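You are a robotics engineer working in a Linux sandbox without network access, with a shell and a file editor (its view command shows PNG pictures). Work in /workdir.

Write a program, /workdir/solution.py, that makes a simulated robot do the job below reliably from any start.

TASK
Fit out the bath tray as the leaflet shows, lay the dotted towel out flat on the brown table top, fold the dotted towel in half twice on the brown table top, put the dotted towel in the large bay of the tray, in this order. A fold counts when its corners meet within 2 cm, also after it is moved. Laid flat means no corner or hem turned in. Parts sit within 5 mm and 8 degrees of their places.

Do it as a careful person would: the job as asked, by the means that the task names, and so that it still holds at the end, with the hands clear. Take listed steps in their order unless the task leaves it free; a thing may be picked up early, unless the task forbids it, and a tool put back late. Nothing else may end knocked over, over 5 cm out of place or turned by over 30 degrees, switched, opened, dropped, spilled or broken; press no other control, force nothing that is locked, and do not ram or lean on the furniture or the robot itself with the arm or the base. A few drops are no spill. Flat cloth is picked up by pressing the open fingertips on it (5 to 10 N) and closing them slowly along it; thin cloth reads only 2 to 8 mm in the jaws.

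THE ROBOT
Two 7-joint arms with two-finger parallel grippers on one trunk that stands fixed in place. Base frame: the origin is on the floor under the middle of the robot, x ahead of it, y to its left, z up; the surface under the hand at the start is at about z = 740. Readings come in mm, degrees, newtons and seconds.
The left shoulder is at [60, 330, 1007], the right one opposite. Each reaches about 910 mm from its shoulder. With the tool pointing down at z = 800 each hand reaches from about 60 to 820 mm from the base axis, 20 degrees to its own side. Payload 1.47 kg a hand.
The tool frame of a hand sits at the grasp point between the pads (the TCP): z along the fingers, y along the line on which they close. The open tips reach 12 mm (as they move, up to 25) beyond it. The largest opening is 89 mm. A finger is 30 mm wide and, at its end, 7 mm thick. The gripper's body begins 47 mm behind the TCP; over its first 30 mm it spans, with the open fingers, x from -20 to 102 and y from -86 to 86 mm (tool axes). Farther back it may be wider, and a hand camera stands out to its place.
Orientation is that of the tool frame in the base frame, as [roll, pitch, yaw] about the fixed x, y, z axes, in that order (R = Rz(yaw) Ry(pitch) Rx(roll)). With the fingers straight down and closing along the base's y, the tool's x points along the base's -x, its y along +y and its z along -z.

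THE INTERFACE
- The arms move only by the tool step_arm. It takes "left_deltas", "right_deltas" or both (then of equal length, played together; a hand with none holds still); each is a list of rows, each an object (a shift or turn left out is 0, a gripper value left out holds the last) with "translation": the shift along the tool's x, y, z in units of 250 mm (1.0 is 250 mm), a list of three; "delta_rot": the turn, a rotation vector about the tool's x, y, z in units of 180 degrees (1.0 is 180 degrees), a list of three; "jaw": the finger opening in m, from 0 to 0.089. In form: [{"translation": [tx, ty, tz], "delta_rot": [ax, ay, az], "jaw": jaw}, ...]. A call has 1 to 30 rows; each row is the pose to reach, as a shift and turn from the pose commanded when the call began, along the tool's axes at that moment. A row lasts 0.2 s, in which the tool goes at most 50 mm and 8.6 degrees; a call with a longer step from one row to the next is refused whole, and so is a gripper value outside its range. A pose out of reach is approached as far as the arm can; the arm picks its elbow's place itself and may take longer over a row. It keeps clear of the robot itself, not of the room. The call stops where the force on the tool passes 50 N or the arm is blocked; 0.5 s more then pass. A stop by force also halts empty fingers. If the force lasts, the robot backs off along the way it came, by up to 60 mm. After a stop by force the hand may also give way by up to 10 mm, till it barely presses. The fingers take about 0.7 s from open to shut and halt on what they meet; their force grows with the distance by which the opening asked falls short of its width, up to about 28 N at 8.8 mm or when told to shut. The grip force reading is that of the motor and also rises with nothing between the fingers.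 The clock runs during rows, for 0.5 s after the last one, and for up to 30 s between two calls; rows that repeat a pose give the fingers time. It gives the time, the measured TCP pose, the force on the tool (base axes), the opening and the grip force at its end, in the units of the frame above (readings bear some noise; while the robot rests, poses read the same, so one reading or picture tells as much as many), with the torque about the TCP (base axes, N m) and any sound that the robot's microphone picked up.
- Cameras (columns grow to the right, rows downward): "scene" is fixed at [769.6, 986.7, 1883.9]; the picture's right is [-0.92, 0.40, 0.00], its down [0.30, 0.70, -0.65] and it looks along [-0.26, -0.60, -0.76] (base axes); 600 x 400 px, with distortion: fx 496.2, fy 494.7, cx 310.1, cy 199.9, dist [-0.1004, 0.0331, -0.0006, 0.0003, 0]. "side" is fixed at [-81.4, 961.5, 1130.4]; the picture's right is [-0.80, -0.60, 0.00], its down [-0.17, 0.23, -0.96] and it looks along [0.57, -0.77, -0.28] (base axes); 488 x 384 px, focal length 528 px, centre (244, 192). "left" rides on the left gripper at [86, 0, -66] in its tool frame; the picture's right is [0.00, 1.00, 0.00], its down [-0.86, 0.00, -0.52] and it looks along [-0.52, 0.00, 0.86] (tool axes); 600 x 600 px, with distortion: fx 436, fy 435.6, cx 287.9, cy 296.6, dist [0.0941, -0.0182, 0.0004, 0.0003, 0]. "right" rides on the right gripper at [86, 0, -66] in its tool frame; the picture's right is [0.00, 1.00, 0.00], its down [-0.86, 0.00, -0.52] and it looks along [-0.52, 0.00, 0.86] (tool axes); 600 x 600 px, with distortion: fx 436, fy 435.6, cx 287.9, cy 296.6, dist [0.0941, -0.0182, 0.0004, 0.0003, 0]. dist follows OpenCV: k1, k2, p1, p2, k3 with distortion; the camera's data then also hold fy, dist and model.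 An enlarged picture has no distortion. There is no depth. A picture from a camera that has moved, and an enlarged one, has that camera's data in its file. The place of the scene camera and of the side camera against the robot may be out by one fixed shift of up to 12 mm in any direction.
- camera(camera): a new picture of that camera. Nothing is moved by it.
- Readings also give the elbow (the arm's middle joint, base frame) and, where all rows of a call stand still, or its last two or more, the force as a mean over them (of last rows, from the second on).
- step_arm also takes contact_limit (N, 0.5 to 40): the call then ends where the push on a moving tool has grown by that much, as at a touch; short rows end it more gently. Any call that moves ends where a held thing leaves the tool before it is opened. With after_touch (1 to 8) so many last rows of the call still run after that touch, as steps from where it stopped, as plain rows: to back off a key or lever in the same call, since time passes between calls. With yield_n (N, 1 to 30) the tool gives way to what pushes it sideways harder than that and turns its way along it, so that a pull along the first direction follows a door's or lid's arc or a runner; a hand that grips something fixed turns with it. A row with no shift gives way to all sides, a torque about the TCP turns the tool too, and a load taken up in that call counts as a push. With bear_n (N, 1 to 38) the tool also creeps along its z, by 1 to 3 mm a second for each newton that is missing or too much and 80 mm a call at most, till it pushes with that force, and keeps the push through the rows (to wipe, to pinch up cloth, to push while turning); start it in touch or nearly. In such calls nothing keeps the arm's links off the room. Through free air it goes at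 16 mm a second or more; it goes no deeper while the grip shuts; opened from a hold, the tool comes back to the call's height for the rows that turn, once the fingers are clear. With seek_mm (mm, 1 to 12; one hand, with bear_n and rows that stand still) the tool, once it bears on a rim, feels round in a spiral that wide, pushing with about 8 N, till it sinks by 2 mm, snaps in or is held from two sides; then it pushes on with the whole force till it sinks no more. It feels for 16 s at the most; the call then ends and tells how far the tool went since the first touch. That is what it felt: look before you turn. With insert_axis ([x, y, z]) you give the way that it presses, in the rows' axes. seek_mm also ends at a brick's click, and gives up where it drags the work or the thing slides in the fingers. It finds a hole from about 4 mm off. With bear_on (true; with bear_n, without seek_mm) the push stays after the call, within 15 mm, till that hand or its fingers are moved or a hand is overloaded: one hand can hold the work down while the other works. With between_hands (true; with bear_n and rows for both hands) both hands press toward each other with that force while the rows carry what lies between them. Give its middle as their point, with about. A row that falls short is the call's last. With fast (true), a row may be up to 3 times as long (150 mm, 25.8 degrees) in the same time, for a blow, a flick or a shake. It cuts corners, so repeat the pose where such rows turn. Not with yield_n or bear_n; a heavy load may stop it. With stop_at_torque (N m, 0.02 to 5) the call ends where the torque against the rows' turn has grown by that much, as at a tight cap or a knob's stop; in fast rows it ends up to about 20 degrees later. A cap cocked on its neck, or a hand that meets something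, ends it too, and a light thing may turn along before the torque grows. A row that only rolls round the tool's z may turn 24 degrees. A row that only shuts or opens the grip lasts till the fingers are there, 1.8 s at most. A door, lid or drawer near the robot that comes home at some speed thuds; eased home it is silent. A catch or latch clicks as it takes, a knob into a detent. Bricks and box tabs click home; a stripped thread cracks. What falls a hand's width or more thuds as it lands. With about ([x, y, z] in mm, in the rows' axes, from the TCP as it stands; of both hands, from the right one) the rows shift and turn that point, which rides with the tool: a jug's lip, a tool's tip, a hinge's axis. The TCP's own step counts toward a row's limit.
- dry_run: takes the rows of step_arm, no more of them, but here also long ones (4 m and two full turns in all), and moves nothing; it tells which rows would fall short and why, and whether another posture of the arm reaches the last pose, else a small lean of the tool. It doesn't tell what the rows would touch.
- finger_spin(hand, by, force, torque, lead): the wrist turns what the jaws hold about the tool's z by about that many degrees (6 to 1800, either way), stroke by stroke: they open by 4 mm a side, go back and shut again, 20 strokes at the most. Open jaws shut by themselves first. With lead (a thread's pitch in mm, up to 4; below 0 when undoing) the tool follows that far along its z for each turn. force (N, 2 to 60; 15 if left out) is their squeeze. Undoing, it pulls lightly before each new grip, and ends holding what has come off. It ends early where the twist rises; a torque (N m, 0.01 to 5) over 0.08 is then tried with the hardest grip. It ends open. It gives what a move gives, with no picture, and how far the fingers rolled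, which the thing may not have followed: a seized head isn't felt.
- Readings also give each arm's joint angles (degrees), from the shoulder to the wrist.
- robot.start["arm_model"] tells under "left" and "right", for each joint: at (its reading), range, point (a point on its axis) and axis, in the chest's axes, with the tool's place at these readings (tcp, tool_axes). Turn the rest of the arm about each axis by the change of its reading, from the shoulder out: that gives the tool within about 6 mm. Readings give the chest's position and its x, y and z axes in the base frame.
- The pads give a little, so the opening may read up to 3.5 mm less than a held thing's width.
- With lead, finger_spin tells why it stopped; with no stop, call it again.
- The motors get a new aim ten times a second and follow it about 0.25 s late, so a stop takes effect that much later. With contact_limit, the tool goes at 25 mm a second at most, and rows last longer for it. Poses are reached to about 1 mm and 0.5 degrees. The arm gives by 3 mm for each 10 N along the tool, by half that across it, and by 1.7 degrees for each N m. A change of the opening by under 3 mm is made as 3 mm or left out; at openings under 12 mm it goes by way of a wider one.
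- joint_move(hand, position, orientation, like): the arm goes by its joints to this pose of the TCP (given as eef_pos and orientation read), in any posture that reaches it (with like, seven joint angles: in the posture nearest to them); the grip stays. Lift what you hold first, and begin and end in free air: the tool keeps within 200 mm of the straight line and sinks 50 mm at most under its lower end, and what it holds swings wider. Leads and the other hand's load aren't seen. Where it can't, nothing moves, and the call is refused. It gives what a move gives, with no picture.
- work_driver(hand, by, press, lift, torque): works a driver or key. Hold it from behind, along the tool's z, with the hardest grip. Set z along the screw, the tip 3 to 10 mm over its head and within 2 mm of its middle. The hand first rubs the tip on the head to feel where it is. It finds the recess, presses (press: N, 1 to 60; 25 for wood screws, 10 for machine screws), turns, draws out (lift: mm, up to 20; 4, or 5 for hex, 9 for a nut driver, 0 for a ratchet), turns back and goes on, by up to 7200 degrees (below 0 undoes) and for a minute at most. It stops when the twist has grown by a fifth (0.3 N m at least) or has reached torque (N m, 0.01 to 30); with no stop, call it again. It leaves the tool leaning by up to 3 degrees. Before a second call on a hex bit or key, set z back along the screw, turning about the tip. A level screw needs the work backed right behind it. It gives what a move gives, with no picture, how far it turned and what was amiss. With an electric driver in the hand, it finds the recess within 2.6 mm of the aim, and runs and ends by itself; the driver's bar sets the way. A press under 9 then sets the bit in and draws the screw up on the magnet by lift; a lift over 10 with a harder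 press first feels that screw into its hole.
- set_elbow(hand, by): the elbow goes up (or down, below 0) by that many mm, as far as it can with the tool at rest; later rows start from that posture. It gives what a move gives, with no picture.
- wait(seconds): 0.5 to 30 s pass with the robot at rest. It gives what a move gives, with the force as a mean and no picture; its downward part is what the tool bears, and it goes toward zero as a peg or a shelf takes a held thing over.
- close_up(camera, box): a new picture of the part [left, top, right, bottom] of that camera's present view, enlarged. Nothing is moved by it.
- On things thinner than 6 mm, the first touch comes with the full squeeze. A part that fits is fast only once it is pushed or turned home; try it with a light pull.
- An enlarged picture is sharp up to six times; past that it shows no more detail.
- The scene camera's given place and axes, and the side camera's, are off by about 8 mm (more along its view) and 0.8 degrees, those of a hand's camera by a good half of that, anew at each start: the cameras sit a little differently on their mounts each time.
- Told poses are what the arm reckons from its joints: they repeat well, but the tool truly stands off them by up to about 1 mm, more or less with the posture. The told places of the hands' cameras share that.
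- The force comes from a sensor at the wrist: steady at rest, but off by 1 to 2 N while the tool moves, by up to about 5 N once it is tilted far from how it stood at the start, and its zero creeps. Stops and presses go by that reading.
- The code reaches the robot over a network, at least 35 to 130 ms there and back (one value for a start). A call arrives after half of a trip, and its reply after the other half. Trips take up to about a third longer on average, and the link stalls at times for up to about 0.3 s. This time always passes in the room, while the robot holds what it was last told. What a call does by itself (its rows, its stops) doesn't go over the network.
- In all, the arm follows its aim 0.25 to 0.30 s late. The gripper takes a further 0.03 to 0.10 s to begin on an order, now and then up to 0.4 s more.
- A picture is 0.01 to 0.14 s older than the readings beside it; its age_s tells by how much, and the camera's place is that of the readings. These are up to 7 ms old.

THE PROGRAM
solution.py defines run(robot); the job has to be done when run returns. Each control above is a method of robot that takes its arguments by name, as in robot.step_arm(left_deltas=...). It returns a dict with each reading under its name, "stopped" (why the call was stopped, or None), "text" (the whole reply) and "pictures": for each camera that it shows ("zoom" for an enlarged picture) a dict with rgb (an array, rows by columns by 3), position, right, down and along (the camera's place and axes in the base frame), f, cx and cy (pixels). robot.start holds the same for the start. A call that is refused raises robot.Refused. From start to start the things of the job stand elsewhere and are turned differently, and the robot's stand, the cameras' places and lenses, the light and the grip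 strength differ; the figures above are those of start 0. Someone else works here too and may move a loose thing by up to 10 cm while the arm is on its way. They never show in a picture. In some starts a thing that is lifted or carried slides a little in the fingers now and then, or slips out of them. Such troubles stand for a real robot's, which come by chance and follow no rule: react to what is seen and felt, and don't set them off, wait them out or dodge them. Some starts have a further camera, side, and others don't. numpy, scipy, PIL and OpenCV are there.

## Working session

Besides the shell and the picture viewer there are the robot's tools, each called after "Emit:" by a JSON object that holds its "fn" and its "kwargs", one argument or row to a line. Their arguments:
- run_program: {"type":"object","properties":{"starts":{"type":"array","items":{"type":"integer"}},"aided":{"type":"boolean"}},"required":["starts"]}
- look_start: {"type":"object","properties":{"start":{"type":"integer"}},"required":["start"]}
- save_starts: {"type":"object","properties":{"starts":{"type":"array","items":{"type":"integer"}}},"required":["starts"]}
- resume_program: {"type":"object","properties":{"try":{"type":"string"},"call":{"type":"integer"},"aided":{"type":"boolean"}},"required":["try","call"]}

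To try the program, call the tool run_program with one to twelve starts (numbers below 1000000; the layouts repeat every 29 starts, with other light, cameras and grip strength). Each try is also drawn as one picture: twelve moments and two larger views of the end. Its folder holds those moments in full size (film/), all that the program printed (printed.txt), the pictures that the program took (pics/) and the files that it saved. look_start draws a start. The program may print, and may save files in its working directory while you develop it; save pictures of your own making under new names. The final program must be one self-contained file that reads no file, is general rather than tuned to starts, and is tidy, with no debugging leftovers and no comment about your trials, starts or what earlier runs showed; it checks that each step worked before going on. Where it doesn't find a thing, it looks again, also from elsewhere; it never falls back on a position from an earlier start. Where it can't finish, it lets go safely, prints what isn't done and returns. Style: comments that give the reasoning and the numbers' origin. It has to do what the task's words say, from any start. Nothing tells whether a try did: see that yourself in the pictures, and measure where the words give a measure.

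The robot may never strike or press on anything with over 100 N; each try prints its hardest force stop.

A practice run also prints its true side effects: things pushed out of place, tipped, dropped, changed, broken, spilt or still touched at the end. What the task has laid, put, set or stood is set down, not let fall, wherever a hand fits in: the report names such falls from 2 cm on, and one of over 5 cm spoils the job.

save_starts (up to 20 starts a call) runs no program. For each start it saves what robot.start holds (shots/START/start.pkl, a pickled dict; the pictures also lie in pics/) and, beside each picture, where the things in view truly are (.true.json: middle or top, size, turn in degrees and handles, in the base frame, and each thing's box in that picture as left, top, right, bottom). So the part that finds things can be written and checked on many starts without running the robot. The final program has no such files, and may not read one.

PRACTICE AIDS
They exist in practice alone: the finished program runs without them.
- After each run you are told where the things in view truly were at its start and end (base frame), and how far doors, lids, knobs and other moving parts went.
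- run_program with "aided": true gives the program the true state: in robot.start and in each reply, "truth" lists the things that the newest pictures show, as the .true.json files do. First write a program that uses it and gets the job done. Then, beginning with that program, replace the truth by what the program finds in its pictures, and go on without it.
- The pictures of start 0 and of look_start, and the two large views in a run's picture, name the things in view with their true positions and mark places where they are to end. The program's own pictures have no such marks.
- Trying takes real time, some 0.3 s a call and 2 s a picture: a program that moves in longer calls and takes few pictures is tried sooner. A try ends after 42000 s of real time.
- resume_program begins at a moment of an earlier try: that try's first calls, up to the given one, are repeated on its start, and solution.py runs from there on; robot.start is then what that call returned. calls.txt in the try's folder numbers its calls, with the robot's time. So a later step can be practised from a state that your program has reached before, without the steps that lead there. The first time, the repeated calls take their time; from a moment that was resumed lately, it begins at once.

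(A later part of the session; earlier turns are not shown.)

```bash
cd /workdir && cat src/h_towel.py
```

```text
# ---------------------------------------------------------------------------------------------
# Handling cloth
# ---------------------------------------------------------------------------------------------

LAYER = 1.9             # the cloth's thickness, as the fingertips feel it
BITE = 36.0             # how far in from a corner the inner finger comes down
SKEWS = (0, 10, -10, 20, -20)
AHEAD, LEFTWARD = np.eye(2)


def fingertips(pose):
    """The middle of the shut fingers' ends (30 by 14), at the height of their lowest edge."""
    axes = tool_axes(pose)
    return pose[:3] + axes[:, 2] * tip_length(0) - UP * (abs(axes[2, :2]) @ [15, 7])


def tip_pose(hand, point, heading, lean=(0, 0), kept=np.zeros(2)):
    """The pose with the shut fingertips at this point, turned and leant as the arm needs it.

    Its lean in the direction `kept` is not lessened for that.
    """
    pose = np.array([*point, heading, *lean], float)
    roll, outward = wrist_roll(hand, pose), unit(pose[:2] - shoulder(hand)[:2])
    pose[3] += SIDE[hand] * (np.clip(roll, -158, 158) - roll)
    for _ in range(40):
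        pose[:3] += point - fingertips(pose)
        spare = spare_reach(hand, pose)
        if 7 < spare < 500:
            break
        change = outward * np.sign(100 - spare)
        pose[4:] += unit(change - min(change @ kept, 0) * kept)
    return pose


def pad_end(pose, opening, side):
    """The lower edge of the pad that stands to this side."""
    axes = tool_axes(pose)
    return pose[:3] + axes @ [0, np.sign(axes[:2, 1] @ side) * opening / 2, tip_length(opening)]


def with_pad_at(point, attitude, opening, side):
    """The pose with this heading and lean that has that edge at the point."""
    pose = np.array([*point, *attitude], float)
    return shifted(pose, point - pad_end(pose, opening, side))


def arms_meet(poses, margin=0):
    """Seen from above, a wrist has to stay 130 from the other forearm, and the hands 8 apart."""
    wrists = {hand: (pose[:3] - 247 * tool_axes(pose)[:, 2])[:2] for hand, pose in poses.items()}
    arms = min(norm(np.linspace(wrists[hand], shoulder(hand)[:2]) - wrists[OTHER[hand]]).min()
               for hand in SIDE)
    hands = clearance(poses['left'], 30, np.vstack(hand_parts(poses['right'], 30)), floor=False)
    return min(arms - 130, hands - 8) < margin


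def lean_apart(poses, hands):
    """Lean these hands to their own sides, about their fingertips, till the arms are clear."""
    poses = dict(poses)
    for hand in list(hands) * 14:
        pose = poses[hand]
        if -SIDE[hand] * pose[5] > 34 or not arms_meet(poses):
            break
        poses[hand] = tip_pose(hand, fingertips(pose), pose[3], pose[4:] - [0, 3 * SIDE[hand]])
    return poses


def kept_apart(ways):
    """The same ways, with the hands leaning apart wherever two come close."""
    if len(ways) == 1:
        return ways
    stages = [lean_apart(zip(ways, poses), SIDE) for poses in zip(*ways.values())]
    return {hand: [stage[hand] for stage in stages] for hand in ways}


class Pinch:
    """A hand's way to take cloth, with the jaws closing along the tip's inward way.

    The inner finger comes down `bite` in from the edge and stays, while the outer one sweeps
    the edge up to it. `facing` is the side to which the hand's camera looks.
    """

    def __init__(self, hand, tip, facing, layers=1):
        self.hand, self.tip, self.facing, self.layers = hand, tip, facing, layers
        self.bite = BITE + 8 * (layers - 1)     # the outer layers have farther to go round
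        self.opening = self.bite + 10
        shut, wide = at_height([tip.bite(self.bite), tip.bite(self.bite / 2 - 5)], TABLE)
        heading = in_range(hand, [*wide, angle_of(tip.inward) + 90 * facing, 0, 0])[3]
        self.hover = tip_pose(hand, wide + 140 * UP, heading)
        self.inward, lean = toward(self.hover[3] - 90 * facing), 0
        for point, opening in ((shut, 0), (wide, self.opening)):
            straddle = self.straddle(layers * LAYER - 1, opening)
            lean = tip_pose(hand, point, heading, lean + straddle, self.inward)[4:] - straddle
        self.pose = tip_pose(hand, wide, heading, lean, self.inward)
        self.strain = norm(self.pose[4:])
        # Lifting straight up would drag the towel along.
        self.lifted = tip_pose(hand, shut + [*12 * self.inward, 24], heading)
        # On which side of the jaws, along the tool's x, a true corner's long hem comes out.
        self.long_side = 0 if tip.hems is None else -np.sign(toward(self.pose[3]) @ tip.hems[0])

    def straddle(self, step, opening):
        """The lean that has the outer finger on the table and the inner one a step higher."""
        return np.degrees(step / (max(opening, 0.3 * self.opening) + 7)) * self.inward


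class ClothHands:
    """Looks at the towel, takes it, carries it and lets go of it."""

    def __init__(self, cell):
        self.cell = cell
        self.centre = None      # about where the towel is
        self.outline = None     # as the last overview showed it
        self.holds = {}         # by hand: the pinch with which it has the towel

    # Looking -----------------------------------------------------------------------------------

    def find(self):
        cell = self.cell
        for lookouts in (LOOKOUTS, MORE_LOOKOUTS):
            if len(cell.heap) == 0:
                cell.note_heap([view for hand in SIDE for view in cell.scan(hand, lookouts)])
        if len(cell.heap) == 0:
            raise Trouble('the towel was not found')
        self.centre, cell.heap = np.median(cell.heap, 0)[:2], np.empty((0, 3))

    def overview(self, height=520, top=TABLE + LAYER):
        """See the whole towel from above, with a hand that holds nothing."""
        cell = self.cell
        if self.centre is None:
            self.find()
        far_right = self.centre[1] < max(-180, cell.things[TRAY].centre[1] + 143)
        hand = 'right' if 'left' in self.holds or far_right and not self.holds else 'left'
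        if OTHER[hand] not in self.holds:
            cell.park(OTHER[hand])
        for _ in range(3):
            # Aimed short of the middle, as the fingers fill the picture's lowest third.
            point = at_height(self.centre - 0.22 * height * AHEAD, TABLE)
            view = cell.look_at(hand, point, height, 180, 10)
            cloth = Cloth(view, self.centre, 330, top + 1, cell.hand_parts(OTHER[hand]))
            if cloth.area < 5000:
                self.centre = None
                raise Trouble('the towel is no longer where it was')
            last, self.centre, self.outline = self.centre, cloth.box().mean(0), cloth.outline
            if self.holds or not cloth.cut.any() or norm(self.centre - last) < 15:
                break
        return cloth

    def aim(self, pinch, leeway):
        """Go over the place and look again; a single corner is measured anew from there."""
        cell, hand, tip = self.cell, pinch.hand, pinch.tip
        self.make_room(hand, pinch.pose, pinch.hover)
        cell.travel(hand, pinch.hover, OPEN)
        cloth = Cloth(cell.look(hand), tip.place, 110, covers=cell.hand_parts(OTHER[hand]))
        for seen in cloth.tips() if pinch.layers == 1 else ():
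            shift = norm(seen.place - tip.place)
            if shift < leeway and seen.inward @ tip.inward > 0.6:
                aimed = Pinch(hand, seen, pinch.facing)
                better = seen.hems is not None or tip.hems is None or shift > 10
                return aimed if better and self.can_pinch(aimed) else pinch
        near = cloth.outline[~cloth.cut & (norm(cloth.outline - tip.place) < 70)]
        if len(near) == 0 or np.quantile(cKDTree(self.outline).query(near)[0], 0.6) > leeway / 2:
            raise Trouble('the towel has moved')
        return pinch

    # Taking and letting go ---------------------------------------------------------------------

    def is_clear(self, hand, way, opening):
        points = self.cell.obstacles()
        return (all(reachable(hand, pose) for pose in way)
                and all(clearance(pose, opening, points) > 2 for pose in way[::-1]))

    def first_clear(self, plans, opening=10):
        for ways in map(kept_apart, plans):
            if all(self.is_clear(hand, way, opening) for hand, way in ways.items()):
                return ways
        raise Trouble('there is no room to lay the towel')

    def can_pinch(self, pinch, margin=0):
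        """Leant by more than 10 degrees, a pad's far end stands 5 mm off the cloth."""
        opening = pinch.opening + 2 * (pinch.layers - 1 + margin)
        return (pinch.strain + margin < 10.5 and pinch.pose[0] > self.cell.table_edge
                and self.is_clear(pinch.hand, [pinch.hover, pinch.pose], opening))

    def fitting(self, hand, tip, facing, layers, margin=0):
        """The pinch at this tip, a little askew if there is no room for it otherwise."""
        tips = [Tip(tip.place, toward(angle_of(tip.inward) + skew)) for skew in SKEWS]
        pinches = [Pinch(hand, each, facing, layers) for each in tips]
        return next((pinch for pinch in pinches if self.can_pinch(pinch, margin)), pinches[0])

    def make_room(self, hand, *way):
        """Get the other hand out of the way of these poses: it parks, or leans if it has cloth."""
        cell, other = self.cell, OTHER[hand]
        for pose in way:
            poses = {hand: pose, other: cell.pose(other)}
            if other in self.holds and arms_meet(poses):
                leant = lean_apart(poses, [other])[other]
                cell.move(self.first_clear({other: [shifted(leant, rise * UP)]}
                                           for rise in (0, 20, 40)))
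            elif other not in self.holds and arms_meet(poses, 35):
                cell.park(other)

    def touch(self, hand, pose, opening, height):
        """Feel down toward a pose from that far above; gives it as it is at the first touch."""
        cell = self.cell
        cell.move({hand: shifted(pose, height * UP)}, opening=opening)
        cell.glide({hand: shifted(pose, -5 * UP)}, step=4, contact_limit=3)
        return lifted_to(pose, cell.place(hand)[2] + 0.3 * max(cell.force(hand)[2], 0))

    def close_on(self, pinch):
        """Press the open fingertips down, shut them slowly and lift what they have."""
        cell, hand, widest = self.cell, pinch.hand, pinch.opening
        self.make_room(hand, pinch.pose, pinch.lifted)
        pose = self.touch(hand, pinch.pose, widest, 20 if pinch.tip.score > 0.6 else 45)
        anchor = pad_end(pose, widest, pinch.inward)
        gap = np.clip(pad_end(pose, widest, -pinch.inward)[2] - TABLE - 1, 0, 9) * pinch.tip.free

        def standing(opening):
            leant = pose + [0, 0, 0, 0, *pinch.straddle(gap, opening)]
            return shifted(leant, anchor - pad_end(leant, opening, pinch.inward))

        if gap > LAYER:
            anchor = pad_end(self.touch(hand, standing(widest), widest, 6), widest, pinch.inward)
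        openings = np.r_[widest, np.linspace(widest, 0, int(widest / 6) + 2), 0, 0]
        # Arm and pads give 0.45 mm a newton, so 3.5 mm past the first touch press with 8 N. The
        # fingers are a row late, and a row that moved them alone would wait for them.
        path = [shifted(standing(opening), (0.4 * (row % 2) - 3.7) * UP)
                for row, opening in enumerate([widest, *openings[:-1]])]
        cell.play({hand: path}, openings)
        cell.glide({hand: pinch.lifted}, step=15)
        if self.has_cloth(hand):
            self.holds[hand] = pinch

    def has_cloth(self, hand):
        return 1.0 < self.cell.opening(hand) < 22

    def take(self, *pinches):
        """Pinch with one hand after the other; one that misses looks and tries again."""
        if not all(map(self.can_pinch, pinches)):
            raise Trouble('the hands cannot take the towel where it lies')
        for pinch in pinches:
            for leeway in (25, 50, 50):
                if pinch.hand not in self.holds:
                    self.close_on(self.aim(pinch, leeway))
            if pinch.hand not in self.holds:
                raise Trouble(f'the {pinch.hand} hand does not get hold of the towel')

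    def carry(self, ways, step=30):
        self.cell.move(ways, step=step)
        if not all(map(self.has_cloth, self.holds)):
            raise Trouble('the towel slipped out')

    def let_go(self, hand, outward, floor=TABLE, reach=24):
        """Open, and lay the end that stood in the jaws over outward, as the cloth keeps a bend.

        The inner finger stays at first, then swings round the bend so as not to drag, and pats
        the end down at `reach` from there.
        """
        cell, pose = self.cell, self.cell.pose(hand)
        root = at_height(fingertips(pose), floor)
        openings = np.array([10, 20, 30, 30])
        marks = [(0, 7), *zip(openings / 2, [8] * 4), (15, 18),
                 *zip(15 + reach * np.array([0.6, 0.9, 1]), (18, 10, 0))]
        points = [root + [*out * outward, rise] for out, rise in marks]
        # Close to the leaflet the hand leans away from it, and at worst leaves the swing out.
        way = self.first_clear(({hand: [tip_pose(hand, point, pose[3], (lean, 0))
                                        for point in points[:count]]}
                                for count in (9 if reach else 6, 6) for lean in (0, 10, 20, 30)),
                               30)[hand]
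        self.make_room(hand, way[0])
        if norm(pose - way[0]) > 4:
            cell.glide({hand: way[0]})
        cell.play({hand: way[1:5]}, openings)
        self.holds.pop(hand, None)
        if way[6:]:
            cell.glide({hand: way[5:]}, step=6, contact_limit=5)
        cell.move({hand: [backed_off(cell.pose(hand), 40), backed_off(way[3], 100)]})

    # Smoothing ---------------------------------------------------------------------------------

    def iron(self, edges, top=TABLE + LAYER, depth=55):
        """Flatten what is curled or turned over at these hands' edges, whose top is that high.

        It is a pinch played backward: the inner finger holds the cloth down `depth` in, while
        the outer one skims outward, rising a little to lift a hook over, and pats the very edge.
        """
        cell = self.cell
        ahead = np.r_[depth - 20, depth - 20, np.linspace(depth - 20, 2, int(depth / 8)), 2, 2, 2]
        openings = depth - 7 - ahead        # the finger's end is 7 thick
        heights = np.interp(ahead, (2, 11, 23, 40), (2, 5, 3.5, 3))
        heights[-2:] = -4

        def way(hand, edge, facing, tilt):
            pin = at_height(edge.bite(depth), top - 2.5)
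            heading = in_range(hand, [*pin, angle_of(edge.inward) + 90 * facing, 0, 0])[3]
            upright = tip_pose(hand, at_height(edge.bite(depth / 2), top), heading,
                               tilt * toward(heading))
            poses = []
            for opening, height in zip(np.r_[openings[0], openings[:-1]], np.r_[3, heights[:-1]]):
                lean = min((height + 1) / (opening + 7), 0.14)
                pose = upright.copy()
                pose[4:] -= (np.degrees(lean) + upright[4:] @ edge.inward) * edge.inward
                lift = 7 * max(lean, 0) + 15 * abs(tool_axes(pose)[2, 0])
                poses.append(shifted(pose, pin + lift * UP - pad_end(pose, opening, edge.inward)))
            return [shifted(poses[0], 7 * UP), *poses, shifted(poses[-1], 15 * UP)]

        ways = {}
        for skew, (hand, edge) in itertools.product(SKEWS, edges.items()):
            if hand in ways:
                continue
            edge = Tip(edge.place, toward(angle_of(edge.inward) + skew))
            options = [way(hand, edge, facing, tilt) for tilt in (0, 8, -8) for facing in (1, -1)]
            heading = cell.pose(hand)[3]
            for each in sorted(options, key=lambda way: 20 * norm(way[-1][4:])
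                               + abs(way[0][3] - heading)):
                if self.is_clear(hand, [each[0], each[-2]], depth - 9):
                    ways.setdefault(hand, each)
        together = len(ways) == 2 and not arms_meet({hand: way[0] for hand, way in ways.items()})
        for group in [ways] if together else [{hand: ways[hand]} for hand in ways]:
            for hand, poses in group.items():
                self.make_room(hand, poses[0])
                cell.travel(hand, shifted(poses[0], 45 * UP), openings[0])
            cell.move({hand: poses[0] for hand, poses in group.items()}, step=25)
            cell.play(group, np.r_[openings[0], openings, openings[-1]])
            cell.move({hand: shifted(poses[-1], 80 * UP) for hand, poses in group.items()})

    def point_at(self, hand, corner, top):
        """Bring the shut fingers over the cloth inside a corner; gives the pose that is on it."""
        cell, point = self.cell, at_height(corner.bite(34), top)
        for spin, lean in itertools.product((90, 135, 45, 0), (0, 12, 24)):
            headings = [in_range(hand, [*point, heading, 0, 0])[3]
                        for heading in angle_of(corner.inward) + spin + np.array([0, 180])]
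            for heading in sorted(headings, key=lambda heading: abs(heading - cell.pose(hand)[3])):
                pose = tip_pose(hand, point, heading, -lean * corner.inward)
                if self.is_clear(hand, [pose], 25):
                    self.make_room(hand, pose)
                    cell.travel(hand, shifted(pose, 60 * UP), 0)
                    return pose
        raise Trouble(f'the {hand} hand cannot get at a corner')

    def slide(self, corners, shifts, top=TABLE + LAYER):
        """Press these hands' fingertips on near corners, and take the top layer through shifts."""
        cell, ways = self.cell, {}
        for hand, corner in corners.items():
            pose = self.touch(hand, self.point_at(hand, corner, top - 2), 0, 18)
            marks = np.repeat([(0, 0), *shifts[hand]], 2, 0)    # 2 mm past the touch are 4 N
            ways[hand] = [shifted(pose, [*shift, -2]) for shift in marks]
            ways[hand].append(shifted(ways[hand][-1], 16 * UP))
        cell.move(ways, step=9)
        cell.move({hand: shifted(way[-1], 75 * UP) for hand, way in ways.items()})
```

```bash
cd /workdir && cat src/g_cloth.py && cat exp/b1.py && cat tools/dg.sh
```

```text
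# ---------------------------------------------------------------------------------------------
# Reading the towel
#
# Its dots stand in 30 rows parallel to the short hems, 13.7 apart both ways, every other row set
# off by half. Places on the cloth are (along the long hem, along the short hem) from a corner.
# A fold cuts through dots and a hem never does, which tells a corner from a mere point.
# ---------------------------------------------------------------------------------------------

LONG, SHORT = 410.0, 320.0
HALF_PITCH = 6.83
GLARE = 1.5             # by how much the white cloth's outline seems to lie outside its hem


class CornerPattern:
    """The dots round a corner; the row along its short hem is a full one or an offset one."""

    def __init__(self, offset):
        steps = grid(range(-3, 10, 2), range(10))
        steps = steps[((steps[:, 0] // 2 + steps[:, 1] + offset) % 2 == 1) & (steps.sum(1) < 11)]
        dots = HALF_PITCH * steps[np.argsort(steps.max(1) + steps.sum(1) / 2)]
        self.dots = dots[dots.min(1) > 0]
        self.left_out = dots[(dots[:, 0] > 0) & (dots[:, 1] == 0)][:2]  # the hem would cut them
        self.beyond = dots[(dots[:, 0] < 0) & (dots[:, 1] > 0)][:5]

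    def carry(self, found, places):
        """Where places on the cloth lie, going by the nearest of the dots found so far."""
        known = np.c_[self.dots[:found.shape[1]], np.ones(found.shape[1])]
        shares = []
        for place in places:
            weights = np.exp(-norm(known[:, :2] - place) / 9)
            shares.append([*place, 1] @ np.linalg.pinv(known * weights[:, None]) * weights)
        return np.array(shares) @ found

    def hems(self, found):
        """What a millimetre along either hem comes to on the table."""
        known = self.dots[:found.shape[1]]
        return np.linalg.pinv(known - known.mean(0)) @ found


class Tip:
    """A place to take the towel by. A true corner has `hems`: its long and its short one's way."""

    def __init__(self, place, inward, hems=None, score=1.0, free=1.0):
        self.place, self.inward, self.hems = place, unit(inward), hems
        self.score = score      # how surely it is a corner
        self.free = free        # the share of bare table round it
        self.missing = 0.0      # by how much the cloth falls short of it

    def bite(self, depth):
        return self.place + depth * self.inward

    def moved(self, shift):
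        return Tip(self.place + shift, self.inward)


class Cloth:
    """The towel as one view shows it."""

    def __init__(self, view, centre, radius, z=TABLE + 3, covers=()):
        self.plan = plan = Plan(view, centre[:2] - radius, centre[:2] + radius, z, 0.6, covers)
        dots = dots_of(plan).astype(np.uint8)
        self.dots = plan.low + cv2.connectedComponentsWithStats(dots)[3][1:] * plan.step
        near = plan.seen & (cv2.distanceTransform(1 - dots, cv2.DIST_L2, 3) * plan.step < 13)
        red, blue = np.moveaxis(plan.tones[..., :2] + plan.tones[..., 2:], -1, 0)
        brightest = cv2.dilate(blur(blue, 1), disc(6 / plan.step))
        # The tray's floor can be as bright as the cloth, but is as warm in colour as the table;
        # white comes out about 0.4 cooler, and the dots more still.
        cool = near * blur(blue - red, 1)
        self.white = (cool > 0.18) & (blue > np.maximum(brightest - 0.5, 0.3))
        self.mask = self.white | (cool > 0.45)
        solid = cv2.morphologyEx(self.mask.astype(np.uint8), cv2.MORPH_CLOSE, disc(3))
        contours, _ = cv2.findContours(cv2.morphologyEx(solid, cv2.MORPH_OPEN, disc(3)),
                                       cv2.RETR_EXTERNAL, cv2.CHAIN_APPROX_NONE)
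        contour = max(contours, key=cv2.contourArea, default=np.zeros((1, 1, 2), np.int32))
        self.area = cv2.contourArea(contour) * plan.step ** 2
        self.outline = plan.low + contour[:, 0] * plan.step
        inner_sight = cv2.erode(plan.seen.astype(np.uint8), disc(5), borderValue=0)
        self.cut = self.share(inner_sight, self.outline[None])[0] < 0.5

    def share(self, mask, points):
        return sample(mask.astype(np.float32), (points - self.plan.low) / self.plan.step)

    def match(self, pattern):
        """Try every three neighbouring dots as the first three of a corner.

        The pattern has to go on from them inward, and to end at both hems with a white margin.
        """
        tree = cKDTree(self.dots)
        near = tree.query(self.dots, 7)[1]
        found = np.vstack([self.dots[near[:, [0, *pair]]]
                           for pair in itertools.permutations(range(1, 7), 2)])
        fit, weights = 0, 1 / pattern.dots[3:].sum(1)
        for place, weight in zip(pattern.dots[3:], weights / weights.sum()):
            guess = pattern.carry(found, [place])
            miss, index = tree.query(guess)
            found = np.hstack([found, np.where(miss[..., None] < 4.5, self.dots[index], guess)])
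            fit = fit + weight * np.clip(1.4 - miss[:, 0] / 4, 0, 1)

        def beside_hems(mask, inset, line):
            return np.minimum(*[self.share(mask, pattern.carry(found, places)).mean(1)
                                for places in (grid([inset], line), grid(line, [inset]))])

        margin = beside_hems(self.white, 2.0, np.arange(3, 46, 2))
        free = beside_hems(self.plan.seen & ~self.mask, -5, np.arange(0, 30, 2))
        left_out = self.share(self.white, pattern.carry(found, pattern.left_out + [0, 2])).mean(1)
        goes_on = (tree.query(pattern.carry(found, pattern.beyond))[0] < 3).mean(1)
        hems = pattern.hems(found[:, :7])
        most, least = np.linalg.svd(hems, compute_uv=False).T
        regular = np.clip(2 * least - 0.6, 0, 1) * np.clip(4.6 - 3 * most, 0, 1)
        scores = fit * regular * margin * (0.5 + 0.5 * left_out) * np.minimum(1.2 - goes_on, 1)
        places = pattern.carry(found, [(0, 0)])[:, 0]
        return [Tip(places[k], hems[k].sum(0), unit(hems[k]), scores[k], free[k])
                for k in np.flatnonzero(scores > 0.62)]

    def corners(self):
        """The true corners that lie open, on the table or on other cloth; the surest first."""
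        corners = []
        if len(self.dots) > 12:
            matches = self.match(CornerPattern(0)) + self.match(CornerPattern(1))
            for corner in sorted(matches, key=lambda corner: -corner.score - corner.free):
                if all(norm(corner.place - other.place) > 20 for other in corners):
                    corners.append(corner)
        return corners

    def tips(self):
        """Corners that can be taken alone, then the outline's other sharp points."""
        tips = [corner for corner in self.corners() if corner.free > 0.8]
        arms = unit([np.roll(self.outline, way * 42, 0) - self.outline for way in (1, -1)])
        inward = unit(arms.sum(0))
        convex = self.share(self.mask, (self.outline + 8 * inward)[None])[0] > 0.5
        whole = ~(self.cut | np.roll(self.cut, 20) | np.roll(self.cut, -20))
        sharpness = np.where(convex & whole, (arms[0] * arms[1]).sum(1), -1)
        for k in np.argsort(-sharpness)[:np.sum(sharpness > -0.75)]:
            if all(norm(self.outline[k] - other.place) > 30 for other in tips):
                tips.append(Tip(self.outline[k], inward[k], score=0.2 + 0.2 * sharpness[k]))
        return tips

    def box(self):
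        """The corners of the least rectangle round it: near right, near left, far right, far left."""
        points = cv2.boxPoints(cv2.minAreaRect(self.outline.astype(np.float32))).astype(float)
        return np.array([max(points, key=lambda point: point @ way) for way in grid((-1, 1), (-1, 1))])

    def frame(self):
        """The same four as the hems give them, whatever has become of the corners themselves.

        Each is where the two sides' lines cross, fitted over 90 mm beside what is missing.
        """
        box, frame = self.box(), []
        for k, corner in enumerate(box):
            axes = unit(box[[k ^ 1, k ^ 2]] - corner)
            local, fits = (self.outline - corner) @ axes.T, []
            start = np.clip(1.5 * norm(local).min() + 8, 30, 90)
            for along, across in (local.T, local.T[::-1]):
                side = (abs(along - start - 45) < 45) & (across < 0.5 * along + 10)
                fits.append(np.polyfit(along[side], across[side], 1) if side.sum() > 30 else (0, 30))
            (slope_a, offset_a), (slope_b, offset_b) = fits
            crossing = np.linalg.solve([[-slope_a, 1], [1, -slope_b]], [offset_a, offset_b])
            frame.append(Tip(corner + (crossing + GLARE) @ axes, axes.sum(0)))
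            frame[k].missing = norm(self.outline - frame[k].place).min()
        return frame

    def stray(self, corner):
        """How far the outline's corner is from where it was; nothing if it is out of sight.

        Its very tip may stand up and so seem displaced, so the hems next to it have the last word.
        """
        axes = toward(angle_of(corner.inward) + np.array([-45, 45]))
        local = (self.outline[~self.cut] - corner.place) @ axes.T
        local = local[norm(local) < 80]
        point = min(local, key=sum, default=np.full(2, 99))
        if norm(point) > 40:
            return np.zeros(2)
        beside = local - point
        sides = (abs(beside[:, ::-1] - 26) < 14) & (abs(beside) < 10)
        return (point + [np.median(across[side]) if side.sum() > 12 else 0
                         for across, side in zip(beside.T, sides.T)]) @ axes

    def middle(self, first, second):
        """The middle of the side between two corners of the frame, facing the opposite one."""
        places = np.array([corner.place for corner in self.frame()])
        middle = places[[first, second]].mean(0)
        return Tip(middle, places.mean(0) - middle)

    def sides(self):
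        """The lengths of the frame's right, left, near and far side."""
        places = np.array([corner.place for corner in self.frame()])
        return norm(places[[0, 1, 0, 2]] - places[[2, 3, 1, 3]])

    def measures(self, depth, width):
        """Tells if it is about that deep (along x) and wide."""
        return abs(self.sides() - np.repeat((depth, width), 2)).max() < 30


_frun = Folder.run
def frun(self, *a):
    global SWING, SQUARE
    k = STARTS.index(START); SWING, SQUARE = k % 2, 1; print('SWING', SWING, 'SQUARE', SQUARE); return _frun(self, *a)
Folder.run = frun
def _who(n=2): return [f.name for f in _tb.extract_stack()]
def _corners(): return np.array(true('dotted towel')['own_corners']).astype(int)
_carry = Folder.carry
def carry(self, ways, step=30):
    first = len(list(ways.values())[0]) > 2 and step < 33
    if first: self.cell.look(list(ways)[0]); print('PEEK held', _corners())
    _carry(self, ways, step)
    if 'stow' in _who(): self.cell.look('right')
    if step < 40: print('PEEK', 'over' if first else 'laid', _corners())
Folder.carry = carry
_let_go = Folder.let_go
def let_go(self, hand, *a):
    _let_go(self, hand, *a)
    if len(a) > 1 and not self.holds: self.cell.look(hand); print('PEEK let', hand, _corners())
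Folder.let_go = let_go
_stray = Cloth.stray
def stray(self, corner):
    s = _stray(self, corner); print('  stray', s, 'mate', corner.place + s); return s
Cloth.stray = stray
_scoop = Folder.scoop
def scoop(self, way):
    cell = self.cell; _move = cell.move
    def move(ways, **k):
        if k.get('step') != 12: return _move(ways, **k)
        for part in (ways['right'][:2], ways['right'][2:]):
            _move({'right': part}, **k); cell.look('right'); print('PEEK scoop', _corners())
    cell.move = move
    try: _scoop(self, way)
    finally: del cell.move; print('SCOOPED', cell.opening('right'))
Folder.scoop = scoop
_overview = Folder.overview
def overview(self, height=520, *a):
    cloth = _overview(self, height, *a)
    if height < 500: print('  tops', [c for c in cloth.corners() if c.score > 0.7])
    return cloth
Folder.overview = overview
STARTS = [232, 234, 235, 236, 237, 238, 240, 242, 243, 245, 246, 248]
LIMIT = 3400
#!/bin/sh
# dg.sh RUN [extra regex]
sed -n '/ROOM/,$p' /workdir/runs/$1/log.txt | grep -E "PEEK (laid|ironed)|TOP|Trying|> (slide|iron|fold |stow)|STRETCH|Not done|passed its limit|blocked${2:+|$2}" | sed 's/tips.*//; s/ s1.00 f1.0//g; s/frame .* sides/sides/; s/ [0-9]*s [0-9]*r\]/]/; s/<<run_path.*//; s/ open [0-9.]* top/ top/; s/ {.turn.*//; s/ {.yaw.*} sides/ sides/; s/\],\[/|/g; s/> iron .*>}/> iron/; s/> slide.*/> slide/; s/> fold .*/> fold/; s/PEEK //; s/view/v/' | cut -c1-150
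```

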